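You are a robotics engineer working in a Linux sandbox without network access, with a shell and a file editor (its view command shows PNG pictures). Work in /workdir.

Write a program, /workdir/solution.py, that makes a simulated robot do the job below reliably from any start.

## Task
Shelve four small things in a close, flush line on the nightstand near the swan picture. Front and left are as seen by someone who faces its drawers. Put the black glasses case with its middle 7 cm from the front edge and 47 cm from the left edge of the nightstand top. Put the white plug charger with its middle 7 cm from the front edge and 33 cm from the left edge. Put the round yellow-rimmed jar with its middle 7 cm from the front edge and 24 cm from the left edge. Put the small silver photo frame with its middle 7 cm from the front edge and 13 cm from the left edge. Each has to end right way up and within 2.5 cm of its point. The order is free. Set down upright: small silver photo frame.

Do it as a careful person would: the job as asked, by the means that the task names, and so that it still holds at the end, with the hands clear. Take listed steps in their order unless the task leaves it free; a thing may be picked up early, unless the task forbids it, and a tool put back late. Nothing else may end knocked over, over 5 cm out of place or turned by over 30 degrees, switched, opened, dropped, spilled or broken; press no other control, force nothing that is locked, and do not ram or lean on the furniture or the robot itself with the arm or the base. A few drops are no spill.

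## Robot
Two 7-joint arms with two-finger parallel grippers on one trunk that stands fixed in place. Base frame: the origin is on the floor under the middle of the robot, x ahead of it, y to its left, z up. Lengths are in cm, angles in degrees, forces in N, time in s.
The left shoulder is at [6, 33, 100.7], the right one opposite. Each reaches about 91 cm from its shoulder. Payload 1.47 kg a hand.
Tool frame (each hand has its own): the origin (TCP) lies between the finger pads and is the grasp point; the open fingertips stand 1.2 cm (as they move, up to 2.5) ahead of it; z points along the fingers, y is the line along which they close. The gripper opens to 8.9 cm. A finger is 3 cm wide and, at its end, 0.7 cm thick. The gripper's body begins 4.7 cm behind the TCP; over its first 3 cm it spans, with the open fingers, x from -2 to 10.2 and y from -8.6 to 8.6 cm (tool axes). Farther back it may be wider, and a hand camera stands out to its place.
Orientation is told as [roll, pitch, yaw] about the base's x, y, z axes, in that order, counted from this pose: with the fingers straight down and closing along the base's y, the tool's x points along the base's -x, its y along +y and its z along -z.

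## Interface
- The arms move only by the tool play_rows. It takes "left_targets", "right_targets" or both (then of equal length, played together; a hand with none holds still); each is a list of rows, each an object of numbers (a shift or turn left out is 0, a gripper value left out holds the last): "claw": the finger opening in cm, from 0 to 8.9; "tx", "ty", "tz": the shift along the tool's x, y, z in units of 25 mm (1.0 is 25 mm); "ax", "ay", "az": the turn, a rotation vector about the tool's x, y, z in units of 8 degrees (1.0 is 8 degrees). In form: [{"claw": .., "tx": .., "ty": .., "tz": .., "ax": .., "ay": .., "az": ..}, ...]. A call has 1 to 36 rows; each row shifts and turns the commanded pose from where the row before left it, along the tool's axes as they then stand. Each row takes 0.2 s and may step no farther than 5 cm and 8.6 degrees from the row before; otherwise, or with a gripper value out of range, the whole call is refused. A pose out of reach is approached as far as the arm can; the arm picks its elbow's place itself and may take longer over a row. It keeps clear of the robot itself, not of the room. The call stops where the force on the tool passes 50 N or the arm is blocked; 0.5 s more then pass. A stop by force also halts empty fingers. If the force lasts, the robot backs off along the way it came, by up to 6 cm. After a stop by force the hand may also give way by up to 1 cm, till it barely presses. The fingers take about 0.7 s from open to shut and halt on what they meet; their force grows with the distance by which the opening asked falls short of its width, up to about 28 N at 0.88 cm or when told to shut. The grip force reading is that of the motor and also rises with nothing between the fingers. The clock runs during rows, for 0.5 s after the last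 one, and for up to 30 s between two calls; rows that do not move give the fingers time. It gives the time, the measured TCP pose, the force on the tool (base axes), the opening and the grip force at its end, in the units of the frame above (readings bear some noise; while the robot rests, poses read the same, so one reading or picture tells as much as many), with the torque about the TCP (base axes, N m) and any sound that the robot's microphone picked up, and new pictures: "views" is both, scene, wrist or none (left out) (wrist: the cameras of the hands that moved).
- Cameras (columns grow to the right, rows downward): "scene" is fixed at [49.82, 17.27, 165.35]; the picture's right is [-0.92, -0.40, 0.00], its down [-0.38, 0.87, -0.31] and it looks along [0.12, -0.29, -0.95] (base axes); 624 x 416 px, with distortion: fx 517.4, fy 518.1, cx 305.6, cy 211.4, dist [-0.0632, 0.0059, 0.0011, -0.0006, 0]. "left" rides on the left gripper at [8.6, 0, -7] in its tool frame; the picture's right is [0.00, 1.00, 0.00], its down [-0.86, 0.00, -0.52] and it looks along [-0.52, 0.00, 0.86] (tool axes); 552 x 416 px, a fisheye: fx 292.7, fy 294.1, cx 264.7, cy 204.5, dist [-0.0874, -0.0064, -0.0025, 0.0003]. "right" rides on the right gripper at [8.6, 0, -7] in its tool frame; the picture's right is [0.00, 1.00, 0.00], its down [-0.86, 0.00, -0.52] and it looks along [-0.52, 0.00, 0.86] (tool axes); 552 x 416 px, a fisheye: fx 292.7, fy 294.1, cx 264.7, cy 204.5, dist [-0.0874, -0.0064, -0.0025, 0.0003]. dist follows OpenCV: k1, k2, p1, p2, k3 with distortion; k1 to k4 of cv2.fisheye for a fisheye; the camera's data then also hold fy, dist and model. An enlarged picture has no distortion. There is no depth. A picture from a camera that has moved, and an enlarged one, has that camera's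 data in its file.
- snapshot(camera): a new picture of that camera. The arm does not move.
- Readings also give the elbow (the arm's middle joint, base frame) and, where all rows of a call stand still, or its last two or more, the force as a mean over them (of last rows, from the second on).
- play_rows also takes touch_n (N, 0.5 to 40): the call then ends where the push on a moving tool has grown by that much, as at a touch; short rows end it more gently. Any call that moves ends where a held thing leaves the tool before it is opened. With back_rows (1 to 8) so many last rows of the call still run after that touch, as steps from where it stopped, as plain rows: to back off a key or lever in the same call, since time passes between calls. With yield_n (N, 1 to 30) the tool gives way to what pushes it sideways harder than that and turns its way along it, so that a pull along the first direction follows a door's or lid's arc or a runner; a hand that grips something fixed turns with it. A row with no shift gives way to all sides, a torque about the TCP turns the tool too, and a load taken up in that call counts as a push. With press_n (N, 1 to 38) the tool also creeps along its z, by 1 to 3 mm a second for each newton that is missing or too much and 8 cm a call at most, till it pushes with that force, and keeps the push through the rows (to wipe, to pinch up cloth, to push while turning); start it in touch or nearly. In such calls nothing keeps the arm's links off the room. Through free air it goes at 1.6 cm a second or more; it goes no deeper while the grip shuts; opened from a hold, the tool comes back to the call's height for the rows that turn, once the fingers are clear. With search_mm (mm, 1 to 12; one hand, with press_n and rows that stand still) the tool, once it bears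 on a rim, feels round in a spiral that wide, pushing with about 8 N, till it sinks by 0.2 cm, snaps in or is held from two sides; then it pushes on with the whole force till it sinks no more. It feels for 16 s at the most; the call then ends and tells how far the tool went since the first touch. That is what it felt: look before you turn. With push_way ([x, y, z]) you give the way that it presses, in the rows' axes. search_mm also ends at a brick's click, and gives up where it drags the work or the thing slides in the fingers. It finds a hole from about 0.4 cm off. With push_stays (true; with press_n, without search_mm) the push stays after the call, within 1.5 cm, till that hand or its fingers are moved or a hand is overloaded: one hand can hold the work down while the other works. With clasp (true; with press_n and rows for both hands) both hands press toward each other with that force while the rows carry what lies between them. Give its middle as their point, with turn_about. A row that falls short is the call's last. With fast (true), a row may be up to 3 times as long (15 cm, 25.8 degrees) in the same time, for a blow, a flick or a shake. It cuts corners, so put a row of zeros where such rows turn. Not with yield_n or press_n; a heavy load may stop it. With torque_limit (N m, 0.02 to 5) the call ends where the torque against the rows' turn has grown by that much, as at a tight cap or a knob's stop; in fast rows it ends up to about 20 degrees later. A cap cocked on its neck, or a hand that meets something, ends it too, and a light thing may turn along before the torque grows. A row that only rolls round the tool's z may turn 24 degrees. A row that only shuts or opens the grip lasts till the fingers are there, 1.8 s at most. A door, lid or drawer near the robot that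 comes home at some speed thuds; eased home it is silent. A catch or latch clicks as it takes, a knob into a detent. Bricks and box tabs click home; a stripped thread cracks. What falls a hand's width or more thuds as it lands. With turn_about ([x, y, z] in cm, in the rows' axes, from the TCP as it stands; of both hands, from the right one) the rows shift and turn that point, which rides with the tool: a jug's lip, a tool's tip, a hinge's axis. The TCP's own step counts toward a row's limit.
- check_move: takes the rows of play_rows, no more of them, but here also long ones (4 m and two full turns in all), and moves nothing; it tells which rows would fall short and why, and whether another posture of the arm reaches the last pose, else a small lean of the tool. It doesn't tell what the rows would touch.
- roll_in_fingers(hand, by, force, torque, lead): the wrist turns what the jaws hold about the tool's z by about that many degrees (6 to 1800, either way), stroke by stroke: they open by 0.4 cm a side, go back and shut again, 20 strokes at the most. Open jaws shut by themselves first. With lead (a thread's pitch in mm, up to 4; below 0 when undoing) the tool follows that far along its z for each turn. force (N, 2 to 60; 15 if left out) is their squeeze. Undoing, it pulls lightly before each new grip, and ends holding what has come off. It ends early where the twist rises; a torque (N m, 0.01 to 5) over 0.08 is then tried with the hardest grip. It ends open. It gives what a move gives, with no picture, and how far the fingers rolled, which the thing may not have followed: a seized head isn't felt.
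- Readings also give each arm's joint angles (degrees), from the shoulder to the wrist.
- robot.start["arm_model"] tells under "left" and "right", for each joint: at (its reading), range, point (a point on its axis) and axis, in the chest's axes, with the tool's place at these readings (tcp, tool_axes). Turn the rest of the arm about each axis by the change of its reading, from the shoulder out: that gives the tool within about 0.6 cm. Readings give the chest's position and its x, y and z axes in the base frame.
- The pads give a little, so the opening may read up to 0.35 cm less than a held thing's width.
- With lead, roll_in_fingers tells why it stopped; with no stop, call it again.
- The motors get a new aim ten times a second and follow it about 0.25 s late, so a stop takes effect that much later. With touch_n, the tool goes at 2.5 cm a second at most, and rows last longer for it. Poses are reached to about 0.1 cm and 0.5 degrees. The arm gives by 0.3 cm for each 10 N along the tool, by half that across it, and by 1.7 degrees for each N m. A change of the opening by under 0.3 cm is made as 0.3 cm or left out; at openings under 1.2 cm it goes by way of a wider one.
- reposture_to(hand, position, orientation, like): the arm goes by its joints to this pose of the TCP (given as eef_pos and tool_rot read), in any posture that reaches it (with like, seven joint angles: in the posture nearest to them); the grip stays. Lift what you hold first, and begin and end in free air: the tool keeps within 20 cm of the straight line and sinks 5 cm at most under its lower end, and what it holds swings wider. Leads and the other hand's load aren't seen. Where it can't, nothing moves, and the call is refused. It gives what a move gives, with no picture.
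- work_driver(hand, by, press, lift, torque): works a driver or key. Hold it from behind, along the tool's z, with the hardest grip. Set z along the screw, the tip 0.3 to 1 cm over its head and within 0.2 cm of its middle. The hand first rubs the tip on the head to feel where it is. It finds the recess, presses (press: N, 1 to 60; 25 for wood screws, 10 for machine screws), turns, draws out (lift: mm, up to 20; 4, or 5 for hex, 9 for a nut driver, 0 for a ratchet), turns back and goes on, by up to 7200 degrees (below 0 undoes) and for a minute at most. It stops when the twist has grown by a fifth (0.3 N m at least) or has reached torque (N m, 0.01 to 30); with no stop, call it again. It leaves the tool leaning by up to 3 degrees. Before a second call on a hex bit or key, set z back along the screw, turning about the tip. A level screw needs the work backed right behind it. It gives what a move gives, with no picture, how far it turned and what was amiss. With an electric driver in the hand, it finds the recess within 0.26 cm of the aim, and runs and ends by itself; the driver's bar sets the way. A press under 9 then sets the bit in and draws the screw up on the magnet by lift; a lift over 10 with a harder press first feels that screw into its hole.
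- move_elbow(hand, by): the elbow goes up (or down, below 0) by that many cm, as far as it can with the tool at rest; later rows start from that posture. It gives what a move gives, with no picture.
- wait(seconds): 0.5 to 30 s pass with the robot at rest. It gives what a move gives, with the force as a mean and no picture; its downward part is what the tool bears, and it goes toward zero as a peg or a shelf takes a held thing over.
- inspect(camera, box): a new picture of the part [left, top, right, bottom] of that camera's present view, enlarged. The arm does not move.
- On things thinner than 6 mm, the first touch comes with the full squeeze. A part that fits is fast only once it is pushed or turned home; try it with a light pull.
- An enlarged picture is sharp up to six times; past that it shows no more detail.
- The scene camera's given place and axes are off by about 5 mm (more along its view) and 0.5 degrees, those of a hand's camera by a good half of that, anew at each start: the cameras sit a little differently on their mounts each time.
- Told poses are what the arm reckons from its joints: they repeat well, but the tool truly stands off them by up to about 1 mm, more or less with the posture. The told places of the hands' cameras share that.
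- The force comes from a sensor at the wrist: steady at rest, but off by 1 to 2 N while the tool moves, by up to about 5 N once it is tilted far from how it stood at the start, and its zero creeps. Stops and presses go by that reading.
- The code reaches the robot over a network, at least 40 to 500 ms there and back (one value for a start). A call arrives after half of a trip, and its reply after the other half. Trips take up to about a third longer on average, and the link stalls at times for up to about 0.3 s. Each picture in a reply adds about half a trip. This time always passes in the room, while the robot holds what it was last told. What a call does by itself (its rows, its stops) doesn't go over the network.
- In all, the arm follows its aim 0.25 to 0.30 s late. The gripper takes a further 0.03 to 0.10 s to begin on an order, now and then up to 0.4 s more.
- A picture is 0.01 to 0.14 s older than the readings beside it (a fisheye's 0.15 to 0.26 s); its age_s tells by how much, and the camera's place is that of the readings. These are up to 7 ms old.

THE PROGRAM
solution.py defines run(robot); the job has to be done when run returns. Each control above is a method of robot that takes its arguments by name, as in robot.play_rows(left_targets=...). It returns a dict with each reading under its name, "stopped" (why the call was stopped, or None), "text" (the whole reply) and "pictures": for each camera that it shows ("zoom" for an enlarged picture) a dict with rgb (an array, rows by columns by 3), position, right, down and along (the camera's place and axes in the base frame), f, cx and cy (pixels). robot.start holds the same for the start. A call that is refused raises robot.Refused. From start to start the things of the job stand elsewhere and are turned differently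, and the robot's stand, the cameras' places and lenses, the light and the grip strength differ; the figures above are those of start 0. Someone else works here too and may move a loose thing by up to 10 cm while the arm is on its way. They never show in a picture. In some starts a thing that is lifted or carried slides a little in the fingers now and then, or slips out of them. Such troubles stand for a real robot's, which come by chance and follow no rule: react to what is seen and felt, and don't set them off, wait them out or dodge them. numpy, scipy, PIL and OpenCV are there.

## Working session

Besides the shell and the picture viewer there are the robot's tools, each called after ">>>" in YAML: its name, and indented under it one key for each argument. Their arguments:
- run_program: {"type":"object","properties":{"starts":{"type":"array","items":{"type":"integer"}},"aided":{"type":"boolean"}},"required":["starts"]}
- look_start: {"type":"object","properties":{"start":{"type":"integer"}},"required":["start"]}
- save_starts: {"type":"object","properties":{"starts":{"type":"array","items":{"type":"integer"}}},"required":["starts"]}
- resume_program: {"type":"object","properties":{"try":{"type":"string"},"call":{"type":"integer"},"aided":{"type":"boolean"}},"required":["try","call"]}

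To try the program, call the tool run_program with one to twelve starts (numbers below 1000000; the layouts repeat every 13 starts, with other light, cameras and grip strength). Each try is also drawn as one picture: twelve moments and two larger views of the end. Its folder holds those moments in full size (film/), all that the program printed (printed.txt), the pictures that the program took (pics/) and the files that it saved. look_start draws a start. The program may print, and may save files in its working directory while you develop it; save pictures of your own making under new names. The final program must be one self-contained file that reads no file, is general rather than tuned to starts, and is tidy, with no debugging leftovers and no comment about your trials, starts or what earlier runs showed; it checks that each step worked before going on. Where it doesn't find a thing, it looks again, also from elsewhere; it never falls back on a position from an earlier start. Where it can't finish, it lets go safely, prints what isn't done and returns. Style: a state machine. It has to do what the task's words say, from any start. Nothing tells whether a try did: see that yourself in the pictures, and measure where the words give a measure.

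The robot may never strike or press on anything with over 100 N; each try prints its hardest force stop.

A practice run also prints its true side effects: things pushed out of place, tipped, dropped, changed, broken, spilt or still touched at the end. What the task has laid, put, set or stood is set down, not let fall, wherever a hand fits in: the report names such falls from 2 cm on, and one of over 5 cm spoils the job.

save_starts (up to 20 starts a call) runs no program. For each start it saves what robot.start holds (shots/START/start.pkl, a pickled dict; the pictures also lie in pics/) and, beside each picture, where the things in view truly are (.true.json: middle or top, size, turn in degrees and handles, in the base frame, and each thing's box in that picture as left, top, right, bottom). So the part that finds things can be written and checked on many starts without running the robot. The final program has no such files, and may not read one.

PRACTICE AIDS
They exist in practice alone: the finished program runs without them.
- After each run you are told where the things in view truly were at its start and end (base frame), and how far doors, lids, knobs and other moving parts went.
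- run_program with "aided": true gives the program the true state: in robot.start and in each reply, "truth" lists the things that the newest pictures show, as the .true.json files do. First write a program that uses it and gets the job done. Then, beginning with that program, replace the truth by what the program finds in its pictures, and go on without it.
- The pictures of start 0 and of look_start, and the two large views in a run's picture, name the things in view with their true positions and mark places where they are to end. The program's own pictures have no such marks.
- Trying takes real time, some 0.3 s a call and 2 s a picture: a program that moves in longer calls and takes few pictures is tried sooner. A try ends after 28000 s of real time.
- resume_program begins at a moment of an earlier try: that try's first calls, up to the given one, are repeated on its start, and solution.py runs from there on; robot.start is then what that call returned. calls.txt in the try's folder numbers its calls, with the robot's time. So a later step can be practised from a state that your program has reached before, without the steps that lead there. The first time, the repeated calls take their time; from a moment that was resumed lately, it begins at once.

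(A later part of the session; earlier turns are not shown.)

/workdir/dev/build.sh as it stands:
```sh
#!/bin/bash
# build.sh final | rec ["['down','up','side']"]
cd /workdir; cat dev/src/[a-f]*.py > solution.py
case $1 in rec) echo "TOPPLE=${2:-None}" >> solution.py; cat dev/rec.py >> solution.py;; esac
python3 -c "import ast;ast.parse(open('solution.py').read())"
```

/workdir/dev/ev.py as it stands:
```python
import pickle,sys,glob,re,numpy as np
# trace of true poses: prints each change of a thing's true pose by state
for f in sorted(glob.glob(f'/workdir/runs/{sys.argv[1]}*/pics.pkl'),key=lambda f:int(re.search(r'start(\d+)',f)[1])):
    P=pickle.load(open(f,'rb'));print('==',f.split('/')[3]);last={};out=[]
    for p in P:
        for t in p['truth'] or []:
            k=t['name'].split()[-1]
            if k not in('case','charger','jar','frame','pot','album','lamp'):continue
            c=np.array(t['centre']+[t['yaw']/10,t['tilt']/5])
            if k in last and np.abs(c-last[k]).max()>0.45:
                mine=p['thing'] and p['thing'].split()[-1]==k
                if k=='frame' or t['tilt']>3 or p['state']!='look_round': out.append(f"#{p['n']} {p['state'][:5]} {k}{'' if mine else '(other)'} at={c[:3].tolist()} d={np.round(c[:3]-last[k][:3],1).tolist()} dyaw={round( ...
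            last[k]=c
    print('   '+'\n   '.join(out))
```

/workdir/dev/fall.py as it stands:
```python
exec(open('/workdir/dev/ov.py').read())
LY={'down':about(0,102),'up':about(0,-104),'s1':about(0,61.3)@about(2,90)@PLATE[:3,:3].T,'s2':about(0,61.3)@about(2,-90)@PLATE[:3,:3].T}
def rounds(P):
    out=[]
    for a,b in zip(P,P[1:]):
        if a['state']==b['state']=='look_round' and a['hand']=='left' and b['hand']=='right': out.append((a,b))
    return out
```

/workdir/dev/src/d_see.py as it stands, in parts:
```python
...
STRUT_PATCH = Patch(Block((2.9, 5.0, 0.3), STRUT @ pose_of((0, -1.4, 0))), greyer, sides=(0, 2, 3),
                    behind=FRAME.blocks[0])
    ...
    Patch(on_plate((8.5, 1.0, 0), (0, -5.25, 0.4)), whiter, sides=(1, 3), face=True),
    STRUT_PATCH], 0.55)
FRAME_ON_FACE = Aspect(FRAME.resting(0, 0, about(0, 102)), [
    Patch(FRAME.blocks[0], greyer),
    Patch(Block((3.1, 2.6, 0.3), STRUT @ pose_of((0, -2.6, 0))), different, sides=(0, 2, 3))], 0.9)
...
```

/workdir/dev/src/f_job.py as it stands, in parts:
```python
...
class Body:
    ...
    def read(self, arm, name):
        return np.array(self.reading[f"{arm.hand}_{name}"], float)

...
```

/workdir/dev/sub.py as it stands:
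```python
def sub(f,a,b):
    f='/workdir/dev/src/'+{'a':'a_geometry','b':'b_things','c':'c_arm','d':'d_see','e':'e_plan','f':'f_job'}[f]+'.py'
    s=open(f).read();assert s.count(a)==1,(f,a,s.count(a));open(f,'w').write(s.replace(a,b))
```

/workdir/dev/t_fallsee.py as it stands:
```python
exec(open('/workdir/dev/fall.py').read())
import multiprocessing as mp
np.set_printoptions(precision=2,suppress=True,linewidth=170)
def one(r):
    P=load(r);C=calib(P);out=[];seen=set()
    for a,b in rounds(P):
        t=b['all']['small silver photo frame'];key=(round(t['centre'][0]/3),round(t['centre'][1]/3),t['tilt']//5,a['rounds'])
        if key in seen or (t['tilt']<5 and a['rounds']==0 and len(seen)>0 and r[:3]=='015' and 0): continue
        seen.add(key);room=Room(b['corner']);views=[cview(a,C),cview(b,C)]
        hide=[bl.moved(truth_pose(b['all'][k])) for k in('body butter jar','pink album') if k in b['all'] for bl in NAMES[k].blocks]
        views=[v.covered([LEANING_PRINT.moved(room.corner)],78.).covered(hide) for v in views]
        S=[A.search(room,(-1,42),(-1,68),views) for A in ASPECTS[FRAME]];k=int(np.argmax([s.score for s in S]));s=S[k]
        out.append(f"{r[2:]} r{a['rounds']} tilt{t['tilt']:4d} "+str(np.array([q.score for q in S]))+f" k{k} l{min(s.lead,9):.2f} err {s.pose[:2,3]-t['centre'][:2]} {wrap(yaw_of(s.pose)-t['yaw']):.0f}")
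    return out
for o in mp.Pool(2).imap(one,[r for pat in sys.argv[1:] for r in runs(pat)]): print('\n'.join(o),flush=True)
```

>>> run_program:
  starts: [70,71,73,76,77,78]
  aided: true

```text
start 70: the program ran to its end; ended at 293 s after 105 calls; force stops 0; side effects: none; picture: runs/016_start70/film.png
truly, at the start (base frame, cm): glasses case middle [65.8, -14.9, 74.0], turned 0.0 degrees; left nightstand top top [60.0, -15.0, 72.0], turned -90.0 degrees; plug charger middle [57.1, 9.4, 73.2], turned -90.0 degrees; body butter jar middle [75.0, 14.0, 74.5], turned -90.0 degrees; small silver photo frame middle [74.0, -5.7, 77.7], turned -76.0 degrees; lid middle [75.0, 14.0, 76.8], turned -90.0 degrees; left bedside lamp middle [77.5, -35.5, 92.4], turned -90.0 degrees
truly, at the end (base frame, cm): glasses case middle [57.5, -25.1, 74.0], turned -94.0 degrees; left nightstand top top [60.0, -15.0, 72.0], turned -90.0 degrees; plug charger middle [57.8, -10.8, 73.2], turned -91.0 degrees; body butter jar middle [57.9, -1.8, 74.5], turned -105.0 degrees; small silver photo frame middle [57.8, 9.7, 77.7], turned -90.0 degrees; lid middle [57.9, -1.8, 76.8], turned -105.0 degrees
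truly, parts that move: left felt-lined drawer slides from 0 (shut) to 270 (open) mm: 0 at the start, 0 to 0 on the way, 0 at the end; left pull-out tray slides from 0 (shut) to 260 (open) mm: 0 at the start, 0 to 0 on the way, 0 at the end; left lamp switch turns from -12 (shut) to 12 (open) degrees: 12 at the start, 12 to 12 on the way, 12 at the end; upper left bedside drawer slides from 0 (shut) to 300 (open) mm: 0 at the start, 0 to 0 on the way, 0 at the end

start 71: the program ran to its end; ended at 545 s after 135 calls; force stops 0; side effects: none; picture: runs/016_start71/film.png
truly, at the start (base frame, cm): glasses case middle [69.3, -16.4, 74.0], turned 0.0 degrees; left nightstand top top [60.0, -15.0, 72.0], turned -90.0 degrees; plug charger middle [58.8, -0.2, 73.2], turned -90.0 degrees; body butter jar middle [75.0, 14.0, 74.5], turned -90.0 degrees; small silver photo frame middle [69.4, -5.8, 77.7], turned -77.0 degrees; left bedside lamp middle [77.5, -35.5, 92.4], turned -90.0 degrees; pink album middle [75.5, -35.5, 73.5], turned -90.0 degrees; left felt-lined drawer middle [68.3, -15.0, 64.1], slid to 0.0 (shut 0.0, open 27.0); left lamp switch middle [84.2, -39.4, 80.1], turned to 12.0 degrees (shut -12.0, open 12.0); lid middle [75.0, 14.0, 76.8], turned -90.0 degrees; left pull-out tray middle [72.8, -15.0, 58.3], slid to 0.0 (shut 0.0, open 26.0)
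truly, at the end (base frame, cm): glasses case middle [58.2, -25.2, 74.0], turned -90.0 degrees; left nightstand top top [60.0, -15.0, 72.0], turned -90.0 degrees; plug charger middle [58.1, -11.1, 73.2], turned -90.0 degrees; body butter jar middle [58.1, -2.2, 74.5], turned -62.0 degrees; small silver photo frame middle [58.0, 9.2, 77.7], turned -120.0 degrees; lid middle [58.1, -2.2, 76.8], turned -62.0 degrees
truly, parts that move: left felt-lined drawer slides from 0 (shut) to 270 (open) mm: 0 at the start, 0 to 0 on the way, 0 at the end; left lamp switch turns from -12 (shut) to 12 (open) degrees: 12 at the start, 12 to 12 on the way, 12 at the end; left pull-out tray slides from 0 (shut) to 260 (open) mm: 0 at the start, 0 to 0 on the way, 0 at the end; upper left bedside drawer slides from 0 (shut) to 300 (open) mm: 0 at the start, 0 to 0 on the way, 0 at the end

start 73: the program ran to its end; ended at 452 s after 140 calls; force stops 0; side effects: none; picture: runs/016_start73/film.png
truly, at the start (base frame, cm): glasses case middle [64.1, -15.6, 74.0], turned 0.0 degrees; left nightstand top top [60.0, -15.0, 72.0], turned -90.0 degrees; plug charger middle [58.0, -3.0, 73.2], turned -90.0 degrees; body butter jar middle [75.0, 14.0, 74.5], turned -90.0 degrees; small silver photo frame middle [74.6, -7.0, 77.7], turned -13.0 degrees; lid middle [75.0, 14.0, 76.8], turned -90.0 degrees; small glass pot middle [85.0, 3.5, 75.7], turned -90.0 degrees; left bedside lamp middle [77.5, -35.5, 92.4], turned -90.0 degrees; left felt-lined drawer middle [68.3, -15.0, 64.1], slid to 0.0 (shut 0.0, open 27.0)
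truly, at the end (base frame, cm): glasses case middle [58.0, -25.1, 74.0], turned 91.0 degrees; left nightstand top top [60.0, -15.0, 72.0], turned -90.0 degrees; plug charger middle [57.9, -11.1, 73.2], turned -90.0 degrees; body butter jar middle [58.0, -2.0, 74.5], turned -73.0 degrees; small silver photo frame middle [57.9, 8.9, 77.7], turned -60.0 degrees; lid middle [58.0, -2.0, 76.8], turned -73.0 degrees
truly, parts that move: left felt-lined drawer slides from 0 (shut) to 270 (open) mm: 0 at the start, 0 to 0 on the way, 0 at the end; left pull-out tray slides from 0 (shut) to 260 (open) mm: 0 at the start, 0 to 0 on the way, 0 at the end; upper left bedside drawer slides from 0 (shut) to 300 (open) mm: 0 at the start, 0 to 0 on the way, 0 at the end

start 76: the program ran to its end; ended at 579 s after 178 calls; force stops 0; side effects: none; picture: runs/016_start76/film.png
truly, at the start (base frame, cm): glasses case middle [77.6, -15.5, 74.0], turned 0.0 degrees; left nightstand top top [60.0, -15.0, 72.0], turned -90.0 degrees; plug charger middle [55.2, 5.5, 73.2], turned -90.0 degrees; body butter jar middle [75.0, 14.0, 74.5], turned -90.0 degrees; small silver photo frame middle [72.4, 0.5, 77.7], turned 142.0 degrees; left bedside lamp middle [77.5, -35.5, 92.4], turned -90.0 degrees; pink album middle [75.5, -35.5, 73.5], turned -90.0 degrees; left lamp switch middle [84.3, -39.4, 80.1], turned to 12.0 degrees (shut -12.0, open 12.0); lid middle [75.0, 14.0, 76.8], turned -90.0 degrees; left felt-lined drawer middle [68.3, -15.0, 64.1], slid to 0.0 (shut 0.0, open 27.0); left tall rose print middle [93.8, -23.5, 120.6], turned -90.0 degrees
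truly, at the end (base frame, cm): glasses case middle [57.6, -25.8, 74.0], turned -95.0 degrees; left nightstand top top [60.0, -15.0, 72.0], turned -90.0 degrees; plug charger middle [57.8, -11.4, 73.2], turned -91.0 degrees; body butter jar middle [57.8, -2.2, 74.5], turned -91.0 degrees; small silver photo frame middle [58.0, 8.5, 77.7], turned -105.0 degrees; lid middle [57.8, -2.2, 76.8], turned -91.0 degrees
truly, parts that move: left lamp switch turns from -12 (shut) to 12 (open) degrees: 12 at the start, 12 to 12 on the way, 12 at the end; left felt-lined drawer slides from 0 (shut) to 270 (open) mm: 0 at the start, 0 to 0 on the way, 0 at the end; left pull-out tray slides from 0 (shut) to 260 (open) mm: 0 at the start, 0 to 0 on the way, 0 at the end; upper left bedside drawer slides from 0 (shut) to 300 (open) mm: 0 at the start, 0 to 0 on the way, 0 at the end

start 77: the program ran to its end; ended at 579 s after 178 calls; force stops 0; side effects: none; picture: runs/016_start77/film.png
truly, at the start (base frame, cm): glasses case middle [61.9, -10.4, 74.0], turned 0.0 degrees; left nightstand top top [60.0, -10.0, 72.0], turned -90.0 degrees; plug charger middle [78.0, 9.6, 73.2], turned -90.0 degrees; body butter jar middle [75.0, 19.0, 74.5], turned -90.0 degrees; small silver photo frame middle [71.5, -0.3, 77.7], turned -82.0 degrees; lid middle [75.0, 19.0, 76.8], turned -90.0 degrees; left bedside lamp middle [77.5, -30.5, 92.4], turned -90.0 degrees
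truly, at the end (base frame, cm): glasses case middle [58.1, -19.7, 74.0], turned 89.0 degrees; left nightstand top top [60.0, -10.0, 72.0], turned -90.0 degrees; plug charger middle [58.1, -6.2, 73.2], turned -135.0 degrees; body butter jar middle [58.0, 2.9, 74.5], turned -88.0 degrees; small silver photo frame middle [57.9, 13.9, 77.7], turned -90.0 degrees; lid middle [58.0, 2.9, 76.8], turned -88.0 degrees
truly, parts that move: left felt-lined drawer slides from 0 (shut) to 270 (open) mm: 0 at the start, 0 to 0 on the way, 0 at the end; left pull-out tray slides from 0 (shut) to 260 (open) mm: 0 at the start, 0 to 0 on the way, 0 at the end; upper left bedside drawer slides from 0 (shut) to 300 (open) mm: 0 at the start, 0 to 0 on the way, 0 at the end

start 78: the program ran to its end; ended at 294 s after 111 calls; force stops 0; side effects: none; picture: runs/016_start78/film.png
truly, at the start (base frame, cm): glasses case middle [64.1, -13.7, 74.0], turned 0.0 degrees; left nightstand top top [65.0, -15.0, 72.0], turned -90.0 degrees; plug charger middle [58.3, -0.6, 73.2], turned -90.0 degrees; body butter jar middle [80.0, 14.0, 74.5], turned -90.0 degrees; small silver photo frame middle [75.0, 0.3, 77.7], turned 137.0 degrees; lid middle [80.0, 14.0, 76.8], turned -90.0 degrees
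truly, at the end (base frame, cm): glasses case middle [63.0, -24.9, 74.0], turned 89.0 degrees; left nightstand top top [65.0, -15.0, 72.0], turned -90.0 degrees; plug charger middle [63.0, -11.0, 73.2], turned -90.0 degrees; body butter jar middle [63.0, -1.8, 74.5], turned -15.0 degrees; small silver photo frame middle [63.0, 9.2, 77.7], turned -90.0 degrees
truly, parts that move: left felt-lined drawer slides from 0 (shut) to 270 (open) mm: 0 at the start, 0 to 0 on the way, 0 at the end; left pull-out tray slides from 0 (shut) to 260 (open) mm: 0 at the start, 0 to 0 on the way, 0 at the end; upper left bedside drawer slides from 0 (shut) to 300 (open) mm: 0 at the start, 0 to 0 on the way, 0 at the end
```

```bash
cd /workdir/dev; python3 summ.py 016; echo; python3 ev.py 016
```

```text
016_start70 cpu 51 TOPPLE up 100 | MOVED | r:case | l:charger | l:jar | r:frame => ok 4 0.5
016_start71 cpu 109 TOPPLE side 210 | <[15.4, 10.7] y-68 s1.00 l1.36> | l:case | <[15.5, 10.7] y-68 s0.99 l1.35> | l:charger | l:jar | <[15.4, 10.7] y-68 s1.04 l1.37> | l:frame>park | <[19.0, 24.0] y112 s0.72 l0.87> | l:frame => ok 4 0.2
016_start73 cpu 106 TOPPLE up 21 | <[23.9, 30.9] y34 s0.95> | r:case | the hand met something on its way in | <[24.0, 30.9] y34 s0.95> | r:case | <[23.9, 30.9] y35 s0.94> | l:charger | SLIP11 | l:charger | l:frame | l:jar => ok 4 0.2
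016_start76 cpu 145 TOPPLE side 276 | <[34.6, 38.9] y0 s0.34 l0.22> | AGAIN photo frame | r:charger | AGAIN photo frame | r:case | AGAIN photo frame | l:jar | AGAIN photo frame | l:frame | the fingers closed to 0.0 cm, not 0.8 | AGAIN photo frame | l:frame | the fingers closed to 0.0 cm, not 0.8 | <[11.0, 7.6] y-9 s0.76 l1.39> | l:frame => ok 4 0.6
016_start77 cpu 175 TOPPLE side 296 | <[14.2, 10.9] y-138 s0.61 l1.06> | l:frame | l:jar | l:frame | r:case | the hand met something on its way in | r:jar>park | r:case | l:charger | l:jar => ok 4 0.5
016_start78 cpu 33 TOPPLE side 132 | l:frame | r:case | r:charger | l:jar => ok 4 0.4
top [(0.27, '76'), (0.43, '73'), (0.45, '78')]; lamp [(0.66, '78'), (0.66, '78'), (0.66, '78')]; jar [(0.69, '78'), (0.76, '71'), (0.76, '71')]; frame [(0.32, '76'), (0.33, '76'), (0.33, '76')]; frame lead [(0.17, '76'), (0.17, '76'), (0.18, '76')]; charger [(1.17, '78'), (1.36, '71'), (1.37, '78')]; charger lead [(1.55, '78'), (1.73, '71'), (1.75, '71')]; pot [(0.7, '70'), (0.71, '70'), (0.71, '70')]; case [(0.52, '73'), (0.53, '73'), (0.53, '76')]; pres frame [(0.34, '70'), (0.71, '77'), (0.76, '76')]; pres case [(0.73, '77'), (0.73, '77'), (0.77, '70')]; pres charger [(0.97, '77'), (0.98, '78'), (0.99, '73')]; pres jar [(0.8, '77'), (0.85, '77'), (0.86, '71')]; 
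== 016_start70
   #16 reach frame at=[78.6, -1.0, 77.7] d=[4.6, 4.7, 0.0] dyaw=-17 tilt=0
   #101 look_ frame(other) at=[57.8, 9.7, 77.7] d=[-20.8, 10.7, 0.0] dyaw=3 tilt=0
== 016_start71
   #26 look_ frame(other) at=[66.6, 11.3, 75.4] d=[-2.8, 17.1, -2.3] dyaw=9 tilt=85
   #108 look_ frame(other) at=[70.1, -2.1, 75.4] d=[3.5, -13.4, 0.0] dyaw=180 tilt=85
   #131 look_ frame(other) at=[58.0, 9.2, 77.7] d=[-12.1, 11.3, 2.3] dyaw=-232 tilt=0
== 016_start73
   #28 look_ frame(other) at=[75.0, -8.9, 73.6] d=[0.4, -1.9, -4.1] dyaw=48 tilt=104
   #118 look_ frame(other) at=[57.9, 8.9, 77.7] d=[-17.1, 17.8, 4.1] dyaw=-95 tilt=0
== 016_start76
   #28 look_ frame(other) at=[63.8, 14.3, 75.4] d=[-8.6, 13.8, -2.3] dyaw=-152 tilt=85
   #152 look_ frame(other) at=[62.0, 13.9, 75.4] d=[-1.8, -0.4, 0.0] dyaw=2 tilt=85
   #174 look_ frame(other) at=[58.0, 8.5, 77.7] d=[-4.0, -5.4, 2.3] dyaw=-97 tilt=0
== 016_start77
   #28 look_ frame(other) at=[65.2, 16.1, 75.4] d=[-6.3, 16.4, -2.3] dyaw=-56 tilt=85
   #49 look_ frame(other) at=[57.7, 16.1, 77.7] d=[-7.5, 0.0, 2.3] dyaw=44 tilt=0
   #87 look_ frame(other) at=[57.9, 13.9, 77.7] d=[0.2, -2.2, 0.0] dyaw=4 tilt=0
== 016_start78
   #28 look_ frame(other) at=[63.5, 2.1, 77.7] d=[-11.5, 1.8, 0.0] dyaw=29 tilt=0
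   #48 look_ frame(other) at=[63.0, 9.2, 77.7] d=[-0.5, 7.1, 0.0] dyaw=-256 tilt=0
```

```bash
cd /workdir/dev; for s in 73 77; do grep -n -B9 -A4 "met something" ../runs/016_start$s/log.txt | cut -c1-250; echo; done; python3 summ.py 008 009 010 011 012 | tail -1
```

```text
37-      #31 look_round pic right 
38-      #32 look_round play r 88.8 [35.97, -28.04, 103.76] [0.0, -0.1, -179.9] F[0.3, 0.0, 0.2] w8.88 g0.0 
39-      SEE lamp [24.4, 57.3] y-0 s0.74 | jar [24.0, 7.9] y90 s0.89 | frame [23.9, 30.9] y34 TILT s0.95 | charger [7.0, 25.0] y-90 s1.43 l1.89 | pot [34.0, 18.4] y90 s0.83 | case [13.1, 37.5] y-0 s0.77
40-  88.8 s  right hand takes the glasses case to its point
41-      #33 approach play r 115.3 [59.22, -15.54, 82.66] [0.2, 0.3, 179.7] F[0.0, -0.1, 0.1] w8.88 g0.1 
42-      #34 approach pic right [('es case', [64.1, -15.6, 74.0], 0.0, 1)]
43-      PRES [63.99, -15.49] [0.0, -0.2] glasses case 0.86
44-      #35 reach play r 117.0 [59.17, -15.46, 82.64] [-0.2, 0.0, 179.7] F[0.0, 0.0, 0.2] w8.88 g0.0 
45-      #36 reach play r 120.7 [59.26, -15.44, 77.07] [-0.3, 0.0, 179.7] F[-0.1, -0.5, 1.0] w8.88 g0.1 stopped in row 15 (right hand): the force on the tool changed by as much as was asked; the commanded pose now lies on the row's line, as far along
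46: 120.7 s  the hand met something on its way in
47-      #37 back_out play r 123.2 [59.26, -15.44, 85.0] [0.1, -0.2, 179.7] F[0.0, 0.0, 0.0] w8.88 g0.1 
48-      #38 withdraw play r 126.6 [35.85, -27.98, 103.66] [0.0, 0.1, 179.8] F[0.0, -0.1, -0.1] w8.88 g0.0 
49-      #39 look_round play l 130.2 [61.21, 4.99, 107.11] [0.2, 13.9, 179.8] F[0.3, 0.4, -0.1] w8.84 g0.0 
50-      #40 look_round pic left 

108-      #90 look_round pic right 
109-      #91 look_round play r 296.2 [36.07, -28.04, 103.66] [0.0, 0.1, -179.5] F[0.2, 0.1, -0.1] w8.88 g0.0 
110-      SEE lamp [24.3, 57.3] y0 s0.74 | jar [7.2, 24.1] y90 s0.77 | frame [6.9, 13.1] y-89 s1.10 l0.92 | charger [26.9, 17.4] y-89 s1.71 l2.36 | pot [34.1, 18.5] y90 s0.78 | case [10.8, 37.3] y-0 s0.71
111- 296.2 s  right hand takes the glasses case to its point
112-      #92 approach play r 304.5 [57.06, -10.32, 82.69] [0.2, -0.1, 179.5] F[0.0, 0.2, 0.0] w8.88 g0.0 
113-      #93 approach pic right [('es case', [61.9, -10.4, 74.0], 0.0, 1)]
114-      PRES [61.76, -10.26] [0.0, -0.1] glasses case 0.80
115-      #94 reach play r 306.5 [56.99, -10.29, 82.63] [-0.2, 0.3, -180.0] F[0.6, 0.0, 0.1] w8.88 g0.0 
116-      #95 reach play r 310.3 [57.0, -10.33, 77.14] [-0.1, 0.0, 179.9] F[0.4, -0.4, 0.9] w8.88 g0.3 stopped in row 14 (right hand): the force on the tool changed by as much as was asked; the commanded pose now lies on the row's line, as far along 
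117: 310.3 s  the hand met something on its way in
118-      #96 back_out play r 313.0 [56.93, -10.29, 85.1] [0.0, 0.0, 179.9] F[0.6, 0.1, -0.2] w8.88 g0.1 
119-      #97 withdraw play r 316.7 [36.03, -27.95, 103.8] [0.0, 0.0, 179.8] F[0.4, 0.2, -0.2] w8.88 g0.1 
120-      #98 look_round play l 320.2 [61.22, 9.99, 107.13] [-0.1, 14.1, -179.7] F[0.5, -0.5, 0.8] w8.88 g0.0 
121-      #99 look_round pic left 

top [(0.32, '108'), (0.36, '113'), (0.37, '105')]; lamp [(0.6, '114'), (0.66, '106'), (0.67, '114')]; jar [(0.71, '112'), (0.73, '106'), (0.73, '112')]; frame [(0.84, '53'), (0.85, '105'), (0.85, '53')]; frame lead [(0.46, '109'), (0.49, '105'), (0.49, '109')]; charger [(1.01, '112'), (1.1, '112'), (1.14, '113')]; charger lead [(0.96, '112'), (1.21, '112'), (1.31, '112')]; pot [(0.57, '112'), (0.59, '112'), (0.6, '112')]; case [(0.51, '104'), (0.54, '105'), (0.55, '105')]; pres case [(0.18, '109'), (0.37, '52'), (0.72, '112')]; pres charger [(0.36, '115'), (0.47, '110'), (0.53, '111')]; pres frame [(0.79, '114'), (0.82, '106'), (0.83, '105')]; pres jar [(0.76, '111'), (0.77, '113'), (0.83, '104')]; 
```

```bash
cd /workdir/dev; for s in 73 77; do grep -A16 "met something" ../runs/016_start$s/log.txt | grep "SEE\|PRES\|approach pic"| cut -c1-250; echo; done
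```

```text
      SEE lamp [24.4, 57.3] y-0 s0.73 | jar [23.9, 7.9] y90 s0.89 | frame [24.0, 30.9] y34 TILT s0.95 | charger [7.0, 25.0] y-91 s1.67 l2.38 | pot [34.1, 18.4] y90 s0.84 | case [7.8, 31.7] y1 s0.67
      #46 approach pic right [('es case', [58.8, -9.8, 74.0], 1.0, 0)]
      PRES [58.73, -9.72] [0.3, -0.1] glasses case 0.85

      SEE lamp [24.3, 57.4] y0 s0.71 | jar [7.1, 24.1] y90 s0.76 | frame [7.0, 13.1] y-89 s1.09 l0.89 | charger [26.9, 17.4] y-89 s1.70 l2.36 | pot [34.1, 18.5] y90 s0.76 | case [7.3, 31.4] y180 s0.56
      #105 approach pic right [('ter jar', [58.1, 2.9, 74.5], -90.0, 0)]
      PRES [58.03, 2.91] [0.1, 0.2] jar 1.00
```

```bash
cd /workdir/dev; grep -B7 -A8 "carry went wrong" ../runs/016_start73/log.txt | cut -c1-260; grep -h " grasp play\| transport play" ../runs/016_start7[018]/log.txt | cut -c1-150
```

```text
      #67 reach play l 233.6 [57.89, -1.96, 82.92] [0.0, 0.0, -89.5] F[0.3, 0.0, -0.2] w6.44 g0.1 
      #68 reach play l 235.0 [57.9, -1.97, 83.02] [0.0, 0.0, -89.5] F[0.3, 0.1, 0.0] w6.44 g0.1 
      #69 reach play l 239.8 [57.87, -2.01, 74.91] [0.0, 0.0, -89.5] F[0.4, 0.3, 0.0] w6.44 g0.0 
      #70 reach pic left [('charger', [58.0, -3.0, 73.2], -90.0, 0)]
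      PRES [57.88, -2.96] [0.2, -0.1] plug charger 1.00
      #71 grasp play l 241.9 [57.87, -2.02, 74.92] [0.0, 0.0, -89.5] F[0.1, 0.3, 0.1] w3.6 g22.9 
      #72 transport play l 244.8 [57.95, -9.18, 77.4] [0.0, 0.0, -89.9] F[0.2, -0.2, 0.1] w2.44 g0.1 stopped in row 11 (left hand): the held thing left the tool; the commanded pose is now the measured one
 244.8 s  the carry went wrong: stopped in row 11 (left hand): the held thing left the tool; the commanded pose is now the measured one
      #73 let_go play l 246.4 [57.93, -9.2, 77.41] [0.0, 0.0, -90.0] F[0.2, -0.1, -0.1] w2.44 g0.2 
      #74 back_out play l 248.9 [57.96, -9.19, 85.41] [0.0, 0.0, -90.0] F[0.2, 0.1, 0.2] w2.44 g0.1 
      #75 withdraw play l 253.3 [35.9, 27.98, 103.63] [0.3, -0.1, -179.8] F[0.0, 0.1, 0.0] w2.44 g0.0 
      #76 withdraw play l 254.9 [35.92, 27.97, 103.63] [0.2, -0.1, -179.8] F[0.2, 0.0, 0.0] w8.88 g0.1 
      #77 look_round play l 258.4 [61.18, 4.9, 107.12] [-0.2, 14.0, 179.8] F[0.3, 0.4, -0.1] w8.88 g0.0 
      #78 look_round pic left 
      #79 look_round play l 262.3 [35.98, 27.99, 103.69] [-0.2, 0.0, 179.8] F[0.4, 0.3, 0.0] w8.88 g0.0 
      #80 look_round play r 265.7 [61.22, -10.0, 107.15] [0.0, 13.8, 179.8] F[0.2, -0.1, 0.0] w8.88 g0.1 
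      #31 grasp play r 90.7 [60.65, -14.6, 74.75] [0.0, 0.1, -179.4] F[0.2, 0.4, 1.3] w5.87 g27.9 
      #32 transport play r 98.5 [55.12, -10.93, 77.14] [0.4, -0.1, 90.4] F[0.2, 0.6, -0.7] w5.87 g27.4 
      #33 transport play r 101.1 [57.77, -19.84, 77.11] [0.4, 0.0, 90.0] F[0.2, 0.1, -0.7] w5.87 g27.9 
      #53 grasp play l 152.4 [56.95, 10.51, 74.93] [0.0, 0.3, -90.0] F[0.7, -0.4, 1.0] w3.6 g27.9 
      #54 transport play l 157.6 [57.7, -9.74, 77.51] [-0.1, -0.2, -90.0] F[0.0, -0.3, -0.6] w3.6 g28.1 
      #72 grasp play l 206.7 [74.88, 13.92, 75.75] [0.1, -9.9, -60.0] F[-0.2, 0.1, 0.3] w7.1 g27.9 
      #73 transport play l 212.7 [57.77, -1.85, 78.33] [-0.3, -10.5, -75.2] F[0.0, -0.3, -1.3] w7.1 g27.2 
      #91 grasp play r 258.1 [78.21, -0.78, 82.59] [-15.8, 39.2, -137.6] F[0.8, 0.8, -0.3] w0.92 g27.8 
      #92 transport play r 264.9 [57.49, 9.6, 86.86] [-15.4, 38.7, -100.2] F[0.7, 0.2, -0.7] w0.89 g28.4 
      #16 grasp play l 68.4 [68.73, -6.02, 80.14] [0.0, 29.8, -166.6] F[-0.1, -0.4, -0.9] w8.53 g27.9 
      #17 transport play l 76.6 [62.08, 11.45, 93.73] [21.7, 26.5, 174.4] F[0.1, 0.7, -3.4] w8.53 g27.8 
      #18 transport play l 80.5 [63.26, 12.64, 94.06] [52.2, 19.6, 143.5] F[1.4, 1.3, -0.6] w8.53 g28.1 
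      #36 grasp play l 157.8 [62.68, -16.34, 75.09] [-0.2, 30.3, 179.7] F[-0.8, 0.4, -1.9] w5.8 g27.8 
      #37 transport play l 166.1 [61.09, -4.41, 79.48] [0.3, 30.3, 90.4] F[0.1, 0.5, -1.3] w5.8 g27.6 
      #38 transport play l 170.0 [58.13, -18.32, 79.46] [0.3, 30.0, 90.4] F[0.7, 0.8, -1.2] w5.8 g27.7 
      #58 grasp play l 251.4 [58.87, 0.72, 75.07] [-0.3, 0.2, 89.6] F[0.0, -0.1, 0.0] w3.6 g27.7 
      #59 transport play l 255.5 [58.12, -10.02, 77.47] [-0.1, 0.1, 90.0] F[-0.2, -0.1, -0.7] w3.6 g28.1 
      #77 grasp play l 317.7 [76.15, 14.42, 75.92] [0.0, 9.9, -159.9] F[-0.1, -0.2, -0.7] w7.15 g27.8 
      #78 transport play l 325.1 [58.1, -1.93, 85.69] [0.0, 10.1, -130.2] F[-0.2, -0.5, -1.8] w7.15 g28.1 
      #97 grasp play l 393.9 [70.36, 13.19, 77.54] [-29.1, 17.3, -167.6] F[0.3, -1.2, -0.3] w0.88 g27.6 
      #98 transport play l 402.1 [67.61, 2.5, 79.91] [-29.5, 17.3, 63.5] F[0.3, 0.9, -3.2] w0.88 g28.0 
      #99 transport play l 406.1 [66.29, -4.01, 79.94] [-29.5, 17.4, 12.5] F[0.7, 0.4, -1.3] w0.88 g28.0 
      #119 grasp play l 486.0 [65.75, -4.16, 77.69] [-28.2, -8.9, 27.4] F[0.2, 0.8, -2.1] w0.93 g27.9 
      #120 transport play l 494.2 [60.33, 4.84, 86.68] [-25.2, 26.0, 103.2] F[0.0, 0.6, -4.1] w0.88 g27.9 
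      #121 transport play l 502.3 [56.92, 7.57, 89.71] [-50.0, 74.4, -169.0] F[0.3, -1.2, -4.1] w0.88 g28.1 
      #18 grasp play r 49.8 [75.18, 0.54, 82.59] [-13.5, 29.2, 129.7] F[0.8, 0.5, 0.1] w0.87 g20.6 
      #19 transport play r 54.3 [69.68, -1.41, 84.58] [-8.6, -18.3, 126.2] F[-0.5, 0.1, -0.1] w0.92 g20.9 
      #39 grasp play l 105.0 [63.46, 2.5, 82.55] [-11.8, 0.0, 165.9] F[-0.1, -0.5, -0.4] w0.87 g21.3 
      #40 transport play l 112.5 [62.56, 9.13, 86.78] [-11.8, 0.2, -90.5] F[0.0, 0.3, -1.4] w0.87 g20.7 
      #58 grasp play r 157.3 [59.34, -13.53, 74.58] [-0.1, -0.3, 179.9] F[-0.1, -0.1, 0.2] w5.96 g20.8 
      #59 transport play r 163.7 [62.92, -29.7, 77.05] [0.1, 0.1, -89.8] F[-0.1, -0.1, -0.7] w5.96 g21.0 
      #79 grasp play r 209.7 [58.25, 0.13, 75.12] [-0.1, -9.9, 89.5] F[-0.1, -0.1, 0.4] w3.61 g21.3 
      #80 transport play r 213.5 [62.91, -10.27, 77.73] [-0.1, -9.9, 90.0] F[-0.1, 0.1, -0.2] w3.61 g21.1 
      #98 grasp play l 257.6 [80.27, 13.99, 75.99] [0.2, 20.0, 159.9] F[0.4, -0.7, 0.8] w7.11 g21.0 
      #99 transport play l 264.8 [63.16, -1.7, 80.07] [-0.1, 20.1, -125.2] F[-0.3, -0.9, -1.9] w7.11 g21.1 
```

View /workdir/runs/016_start77/film.png

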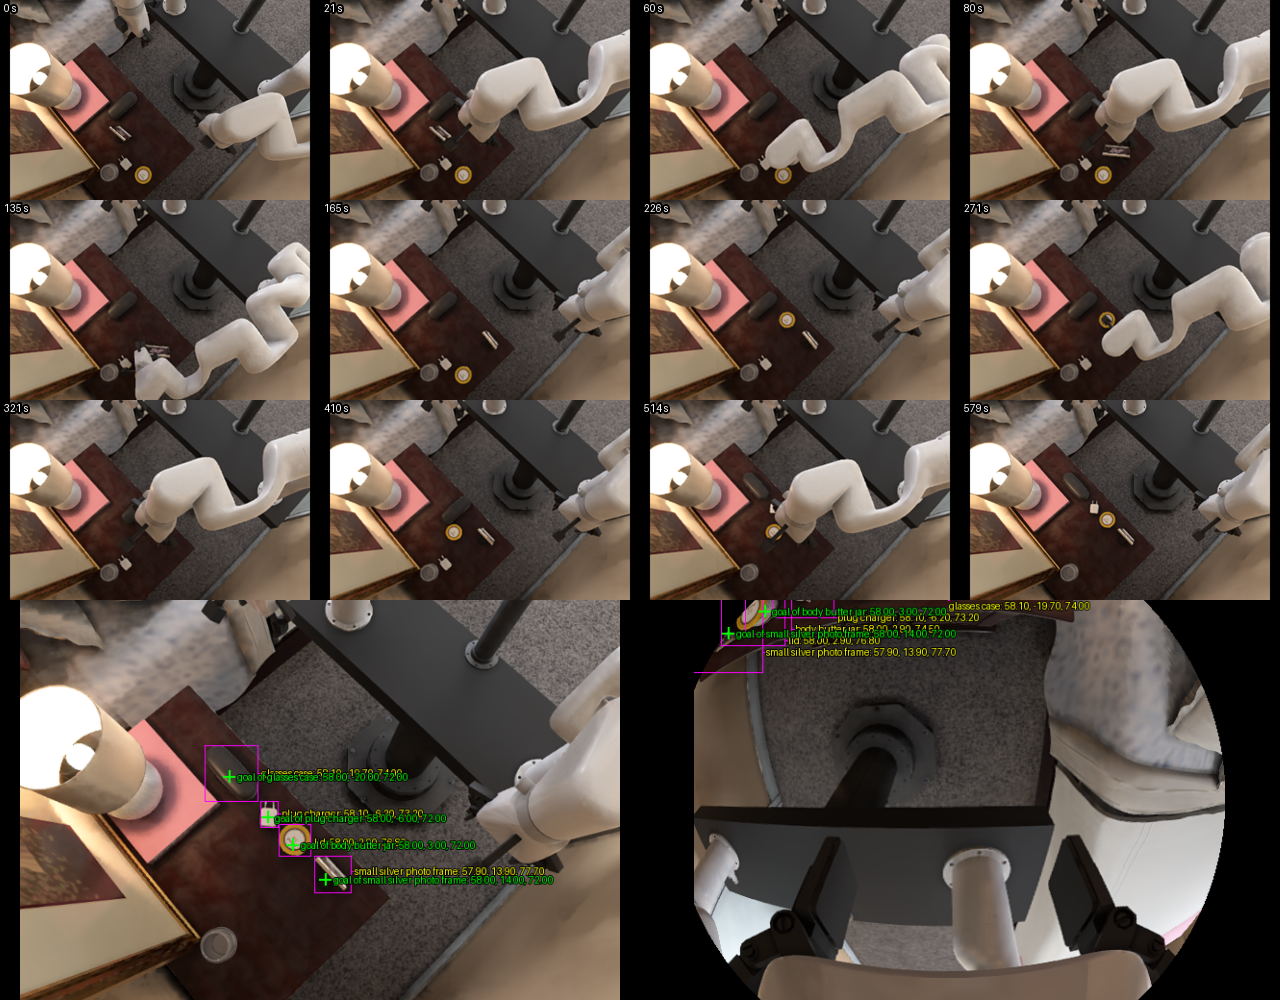

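```bash
cd /workdir/dev; cat > /tmp/e2.py <<'EOF'
exec(open('sub.py').read())
sub('d','''    STRUT_PATCH], 0.55)
FRAME_ON_FACE''','''    STRUT_PATCH], 0.55, bias=-0.12)
FRAME_ON_FACE''')
EOF
python3 /tmp/e2.py; ./build.sh rec "['down']"; OMP_NUM_THREADS=1 timeout 550 python3 t_fallsee.py '016_start76*' '014*'
```

```text
6_start76 r0 tilt   0 [1.06 0.22 0.3  0.26 0.32 0.28] k0 l0.96 err [-0.21 -0.18] 0
6_start76 r0 tilt  85 [0.1  0.2  0.26 0.31 0.33 0.31] k4 l0.20 err [ 21.63 -31.89] 10
6_start76 r1 tilt  85 [0.34 0.25 0.26 0.19 0.06 0.24] k0 l0.32 err [-0.06  0.49] -90
6_start76 r0 tilt   0 [0.97 0.21 0.29 0.29 0.31 0.29] k0 l0.87 err [ 0.11 -0.03] -0
4_start61 r0 tilt   0 [0.89 0.35 0.35 0.26 0.26 0.2 ] k0 l0.52 err [-0.05  0.14] -0
4_start61 r0 tilt 102 [0.18 0.23 0.32 0.98 0.31 0.26] k3 l0.59 err [-0.04  0.09] -0
4_start61 r0 tilt 102 [0.06 0.19 0.31 0.67 0.25 0.17] k3 l0.13 err [-0.12  0.11] -0
4_start61 r1 tilt 102 [-0.02  0.26  0.25  0.77 -0.2  -0.22] k3 l0.38 err [-0.12  0.04] -0
4_start61 r0 tilt 102 [0.13 0.23 0.31 0.94 0.26 0.26] k3 l0.74 err [-0.11  0.08] -0
4_start61 r0 tilt   0 [0.68 0.22 0.31 0.29 0.26 0.24] k0 l0.45 err [-0.07  0.2 ] 1
4_start63 r0 tilt   0 [ 1.01  0.14  0.17  0.23 -0.05 -0.04] k0 l1.09 err [-0.13 -0.01] -1
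4_start63 r0 tilt 102 [-0.01  0.29  0.27  0.64  0.29  0.35] k3 l0.34 err [-0.06  0.31] -0
4_start63 r0 tilt   0 [0.96 0.17 0.24 0.19 0.12 0.06] k0 l0.76 err [-0.06  0.15] 0
4_start65 r0 tilt   0 [1.08 0.23 0.3  0.24 0.23 0.18] k0 l1.01 err [-0.15 -0.2 ] -1
4_start65 r0 tilt 102 [-0.    0.25  0.29  0.51  0.28  0.21] k3 l0.23 err [-0.03  0.07] -0
4_start65 r0 tilt   0 [0.67 0.26 0.28 0.18 0.29 0.21] k0 l0.29 err [-0.01  0.01] -0
4_start65 r1 tilt   0 [ 0.54  0.25  0.25  0.11 -0.23 -0.22] k0 l0.71 err [-0.16 -0.06] -1
4_start67 r0 tilt   0 [0.78 0.17 0.27 0.15 0.06 0.04] k0 l0.70 err [-0.29  0.01] 0
4_start67 r0 tilt 102 [0.01 0.19 0.25 0.99 0.07 0.05] k3 l0.78 err [-0.24 -0.07] -0
4_start69 r0 tilt   0 [0.95 0.31 0.3  0.23 0.22 0.29] k0 l0.90 err [-0.11 -0.03] 0
4_start69 r0 tilt 102 [0.2  0.23 0.28 1.   0.18 0.14] k3 l0.83 err [-0.16 -0.04] 0
4_start69 r0 tilt   0 [0.86 0.19 0.28 0.21 0.3  0.23] k0 l0.40 err [-0.25  0.01] -0
```

>>> run_program:
  starts: [67,79,81,85]
  aided: true

```text
start 67: the program ran to its end; ended at 466 s after 149 calls; force stops 0; side effects: none; picture: runs/017_start67/film.png
truly, at the start (base frame, cm): glasses case middle [65.1, -7.9, 74.0], turned 0.0 degrees; left nightstand top top [65.0, -15.0, 72.0], turned -90.0 degrees; plug charger middle [58.0, 18.4, 73.2], turned -90.0 degrees; body butter jar middle [80.0, 14.0, 74.5], turned -90.0 degrees; small silver photo frame middle [85.4, -11.8, 77.7], turned -27.0 degrees; lid middle [80.0, 14.0, 76.8], turned -90.0 degrees; small glass pot middle [90.0, 3.5, 75.7], turned -90.0 degrees
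truly, at the end (base frame, cm): glasses case middle [62.8, -24.9, 74.0], turned 89.0 degrees; left nightstand top top [65.0, -15.0, 72.0], turned -90.0 degrees; plug charger middle [63.0, -11.0, 73.2], turned -90.0 degrees; body butter jar middle [63.1, -2.3, 74.5], turned -136.0 degrees; small silver photo frame middle [62.8, 8.6, 77.7], turned -90.0 degrees
truly, parts that move: left felt-lined drawer slides from 0 (shut) to 270 (open) mm: 0 at the start, 0 to 0 on the way, 0 at the end; left pull-out tray slides from 0 (shut) to 260 (open) mm: 0 at the start, 0 to 0 on the way, 0 at the end; upper left bedside drawer slides from 0 (shut) to 300 (open) mm: 0 at the start, 0 to 0 on the way, 0 at the end

start 79: the program ran to its end; ended at 436 s after 120 calls; force stops 0; side effects: none; picture: runs/017_start79/film.png
truly, at the start (base frame, cm): glasses case middle [74.2, -21.3, 74.0], turned 0.0 degrees; left nightstand top top [65.0, -20.0, 72.0], turned -90.0 degrees; plug charger middle [78.9, -0.7, 73.2], turned -90.0 degrees; body butter jar middle [80.0, 9.0, 74.5], turned -90.0 degrees; small silver photo frame middle [75.9, -13.1, 77.7], turned -6.0 degrees; left bedside lamp middle [82.5, -40.5, 92.4], turned -90.0 degrees; pink album middle [80.5, -40.5, 73.5], turned -90.0 degrees; left felt-lined drawer middle [73.3, -20.0, 64.1], slid to 0.0 (shut 0.0, open 27.0)
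truly, at the end (base frame, cm): glasses case middle [63.1, -30.3, 74.0], turned -90.0 degrees; left nightstand top top [65.0, -20.0, 72.0], turned -90.0 degrees; plug charger middle [63.3, -16.0, 73.2], turned -105.0 degrees; body butter jar middle [63.1, -7.2, 74.5], turned -29.0 degrees; small silver photo frame middle [63.1, 3.9, 77.7], turned 0.0 degrees; lid middle [63.1, -7.2, 76.8], turned -29.0 degrees
truly, parts that move: left felt-lined drawer slides from 0 (shut) to 270 (open) mm: 0 at the start, 0 to 0 on the way, 0 at the end; left pull-out tray slides from 0 (shut) to 260 (open) mm: 0 at the start, 0 to 0 on the way, 0 at the end; upper left bedside drawer slides from 0 (shut) to 300 (open) mm: 0 at the start, 0 to 0 on the way, 0 at the end

start 81: the program ran to its end; ended at 334 s after 112 calls; force stops 0; side effects: none; picture: runs/017_start81/film.png
truly, at the start (base frame, cm): glasses case middle [57.0, -7.4, 74.0], turned 0.0 degrees; left nightstand top top [60.0, -10.0, 72.0], turned -90.0 degrees; plug charger middle [64.3, 20.6, 73.2], turned -90.0 degrees; body butter jar middle [75.0, 19.0, 74.5], turned -90.0 degrees; small silver photo frame middle [77.1, -1.0, 77.7], turned 93.0 degrees; lid middle [75.0, 19.0, 76.8], turned -90.0 degrees; small glass pot middle [85.0, 8.5, 75.7], turned -90.0 degrees; left bedside lamp middle [77.5, -30.5, 92.4], turned -90.0 degrees
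truly, at the end (base frame, cm): glasses case middle [58.0, -19.9, 74.0], turned 88.0 degrees; left nightstand top top [60.0, -10.0, 72.0], turned -90.0 degrees; plug charger middle [57.9, -6.0, 73.2], turned -90.0 degrees; body butter jar middle [57.9, 3.0, 74.5], turned -89.0 degrees; small silver photo frame middle [58.0, 14.1, 77.7], turned -149.0 degrees; lid middle [57.9, 3.0, 76.8], turned -89.0 degrees
truly, parts that move: left felt-lined drawer slides from 0 (shut) to 270 (open) mm: 0 at the start, 0 to 0 on the way, 0 at the end; left pull-out tray slides from 0 (shut) to 260 (open) mm: 0 at the start, 0 to 0 on the way, 0 at the end; upper left bedside drawer slides from 0 (shut) to 300 (open) mm: 0 at the start, 0 to 0 on the way, 0 at the end

start 85: the program ran to its end; ended at 455 s after 137 calls; force stops 0; side effects: none; picture: runs/017_start85/film.png
truly, at the start (base frame, cm): glasses case middle [76.2, -20.1, 74.0], turned 0.0 degrees; left nightstand top top [60.0, -20.0, 72.0], turned -90.0 degrees; plug charger middle [58.0, 11.0, 73.2], turned -90.0 degrees; body butter jar middle [75.0, 9.0, 74.5], turned -90.0 degrees; small silver photo frame middle [71.6, -5.4, 77.7], turned -178.0 degrees; lid middle [75.0, 9.0, 76.8], turned -90.0 degrees; small glass pot middle [85.0, -1.5, 75.7], turned -90.0 degrees
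truly, at the end (base frame, cm): glasses case middle [57.8, -30.1, 74.0], turned -95.0 degrees; left nightstand top top [60.0, -20.0, 72.0], turned -90.0 degrees; plug charger middle [58.1, -15.9, 73.2], turned -90.0 degrees; body butter jar middle [58.1, -6.9, 74.5], turned -45.0 degrees; small silver photo frame middle [58.1, 4.1, 77.7], turned -31.0 degrees; lid middle [58.1, -6.9, 76.8], turned -45.0 degrees
truly, parts that move: left felt-lined drawer slides from 0 (shut) to 270 (open) mm: 0 at the start, 0 to 0 on the way, 0 at the end; left pull-out tray slides from 0 (shut) to 260 (open) mm: 0 at the start, 0 to 0 on the way, 0 at the end; upper left bedside drawer slides from 0 (shut) to 300 (open) mm: 0 at the start, 0 to 0 on the way, 0 at the end
```

```bash
cd /workdir/dev; python3 summ.py 017; echo; python3 ev.py 017
```

```text
017_start67 cpu 119 TOPPLE down 354 | MOVED | r:case | l:charger | SLIP12 | r:charger | SLIP15 | AGAIN photo frame | <[31.8, 25.8] y123 s0.34> | AGAIN photo frame | r:charger | l:jar | l:frame => ok 4 0.4
017_start79 cpu 94 TOPPLE down 288 | <[8.3, 27.3] y-74 s0.98 l0.54> | l:frame | MOVED | <[11.6, 17.9] y-73 s1.00 l0.50> | l:frame | r:charger | r:case | l:jar => ok 4 0.2
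017_start81 cpu 46 TOPPLE down 247 | <[8.2, 22.3] y-111 s0.99 l0.79> | r:case | l:charger | r:frame | l:jar => ok 4 0.3
017_start85 cpu 151 TOPPLE down 178 | <[15.5, 13.8] y178 s0.51 l0.00> | AGAIN photo frame | <[15.4, 13.8] y178 s0.70 l0.38> | r:case | <[15.5, 14.4] y-2 s0.50 l0.00> | AGAIN photo frame | <[15.4, 13.7] y178 s0.73 l0.41> | l:charger | <[15.5, 14.4] y-2 s0.49 l0.03> | AGAIN photo frame | l:jar | AGAIN photo frame | <[15.4, 13.7] y178 s0.67 l0.43> | l:frame => ok 4 0.2
top [(0.31, '85'), (0.4, '81'), (0.46, '85')]; lamp [(0.57, '67'), (0.57, '67'), (0.57, '67')]; jar [(0.78, '67'), (0.78, '85'), (0.78, '85')]; frame [(0.34, '67'), (0.45, '67'), (0.46, '85')]; frame lead [(0.0, '85'), (0.0, '85'), (0.03, '85')]; charger [(1.15, '67'), (1.19, '67'), (1.25, '67')]; charger lead [(1.32, '67'), (1.64, '67'), (1.68, '67')]; pot [(0.62, '67'), (0.62, '67'), (0.62, '67')]; case [(0.47, '85'), (0.48, '85'), (0.48, '85')]; pres frame [(0.32, '79'), (0.42, '67'), (0.6, '79')]; pres case [(0.76, '79'), (0.81, '85'), (0.83, '67')]; pres charger [(0.96, '85'), (0.97, '81'), (1.0, '67')]; pres jar [(0.86, '81'), (0.89, '67'), (0.9, '85')]; 
== 017_start67
   #13 appro frame at=[85.9, -5.2, 77.7] d=[0.5, 6.6, 0.0] dyaw=-32 tilt=0
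   #145 look_ frame(other) at=[62.8, 8.6, 77.7] d=[-23.1, 13.8, 0.0] dyaw=-31 tilt=0
== 017_start79
   #26 look_ frame(other) at=[64.4, -10.3, 73.8] d=[-11.5, 2.8, -3.9] dyaw=-67 tilt=102
   #33 appro frame at=[67.8, -0.9, 73.8] d=[3.4, 9.4, 0.0] dyaw=0 tilt=102
   #56 look_ frame(other) at=[63.1, 3.9, 77.7] d=[-4.7, 4.8, 3.9] dyaw=73 tilt=0
== 017_start81
   #29 look_ frame(other) at=[59.3, 4.6, 73.8] d=[-17.8, 5.6, -3.9] dyaw=-204 tilt=102
   #89 look_ frame(other) at=[58.0, 14.1, 77.7] d=[-1.3, 9.5, 3.9] dyaw=-38 tilt=0
== 017_start85
   #27 look_ frame(other) at=[66.5, 3.3, 73.8] d=[-5.1, 8.7, -3.9] dyaw=357 tilt=102
   #133 look_ frame(other) at=[58.1, 4.1, 77.7] d=[-8.4, 0.8, 3.9] dyaw=-210 tilt=0
```

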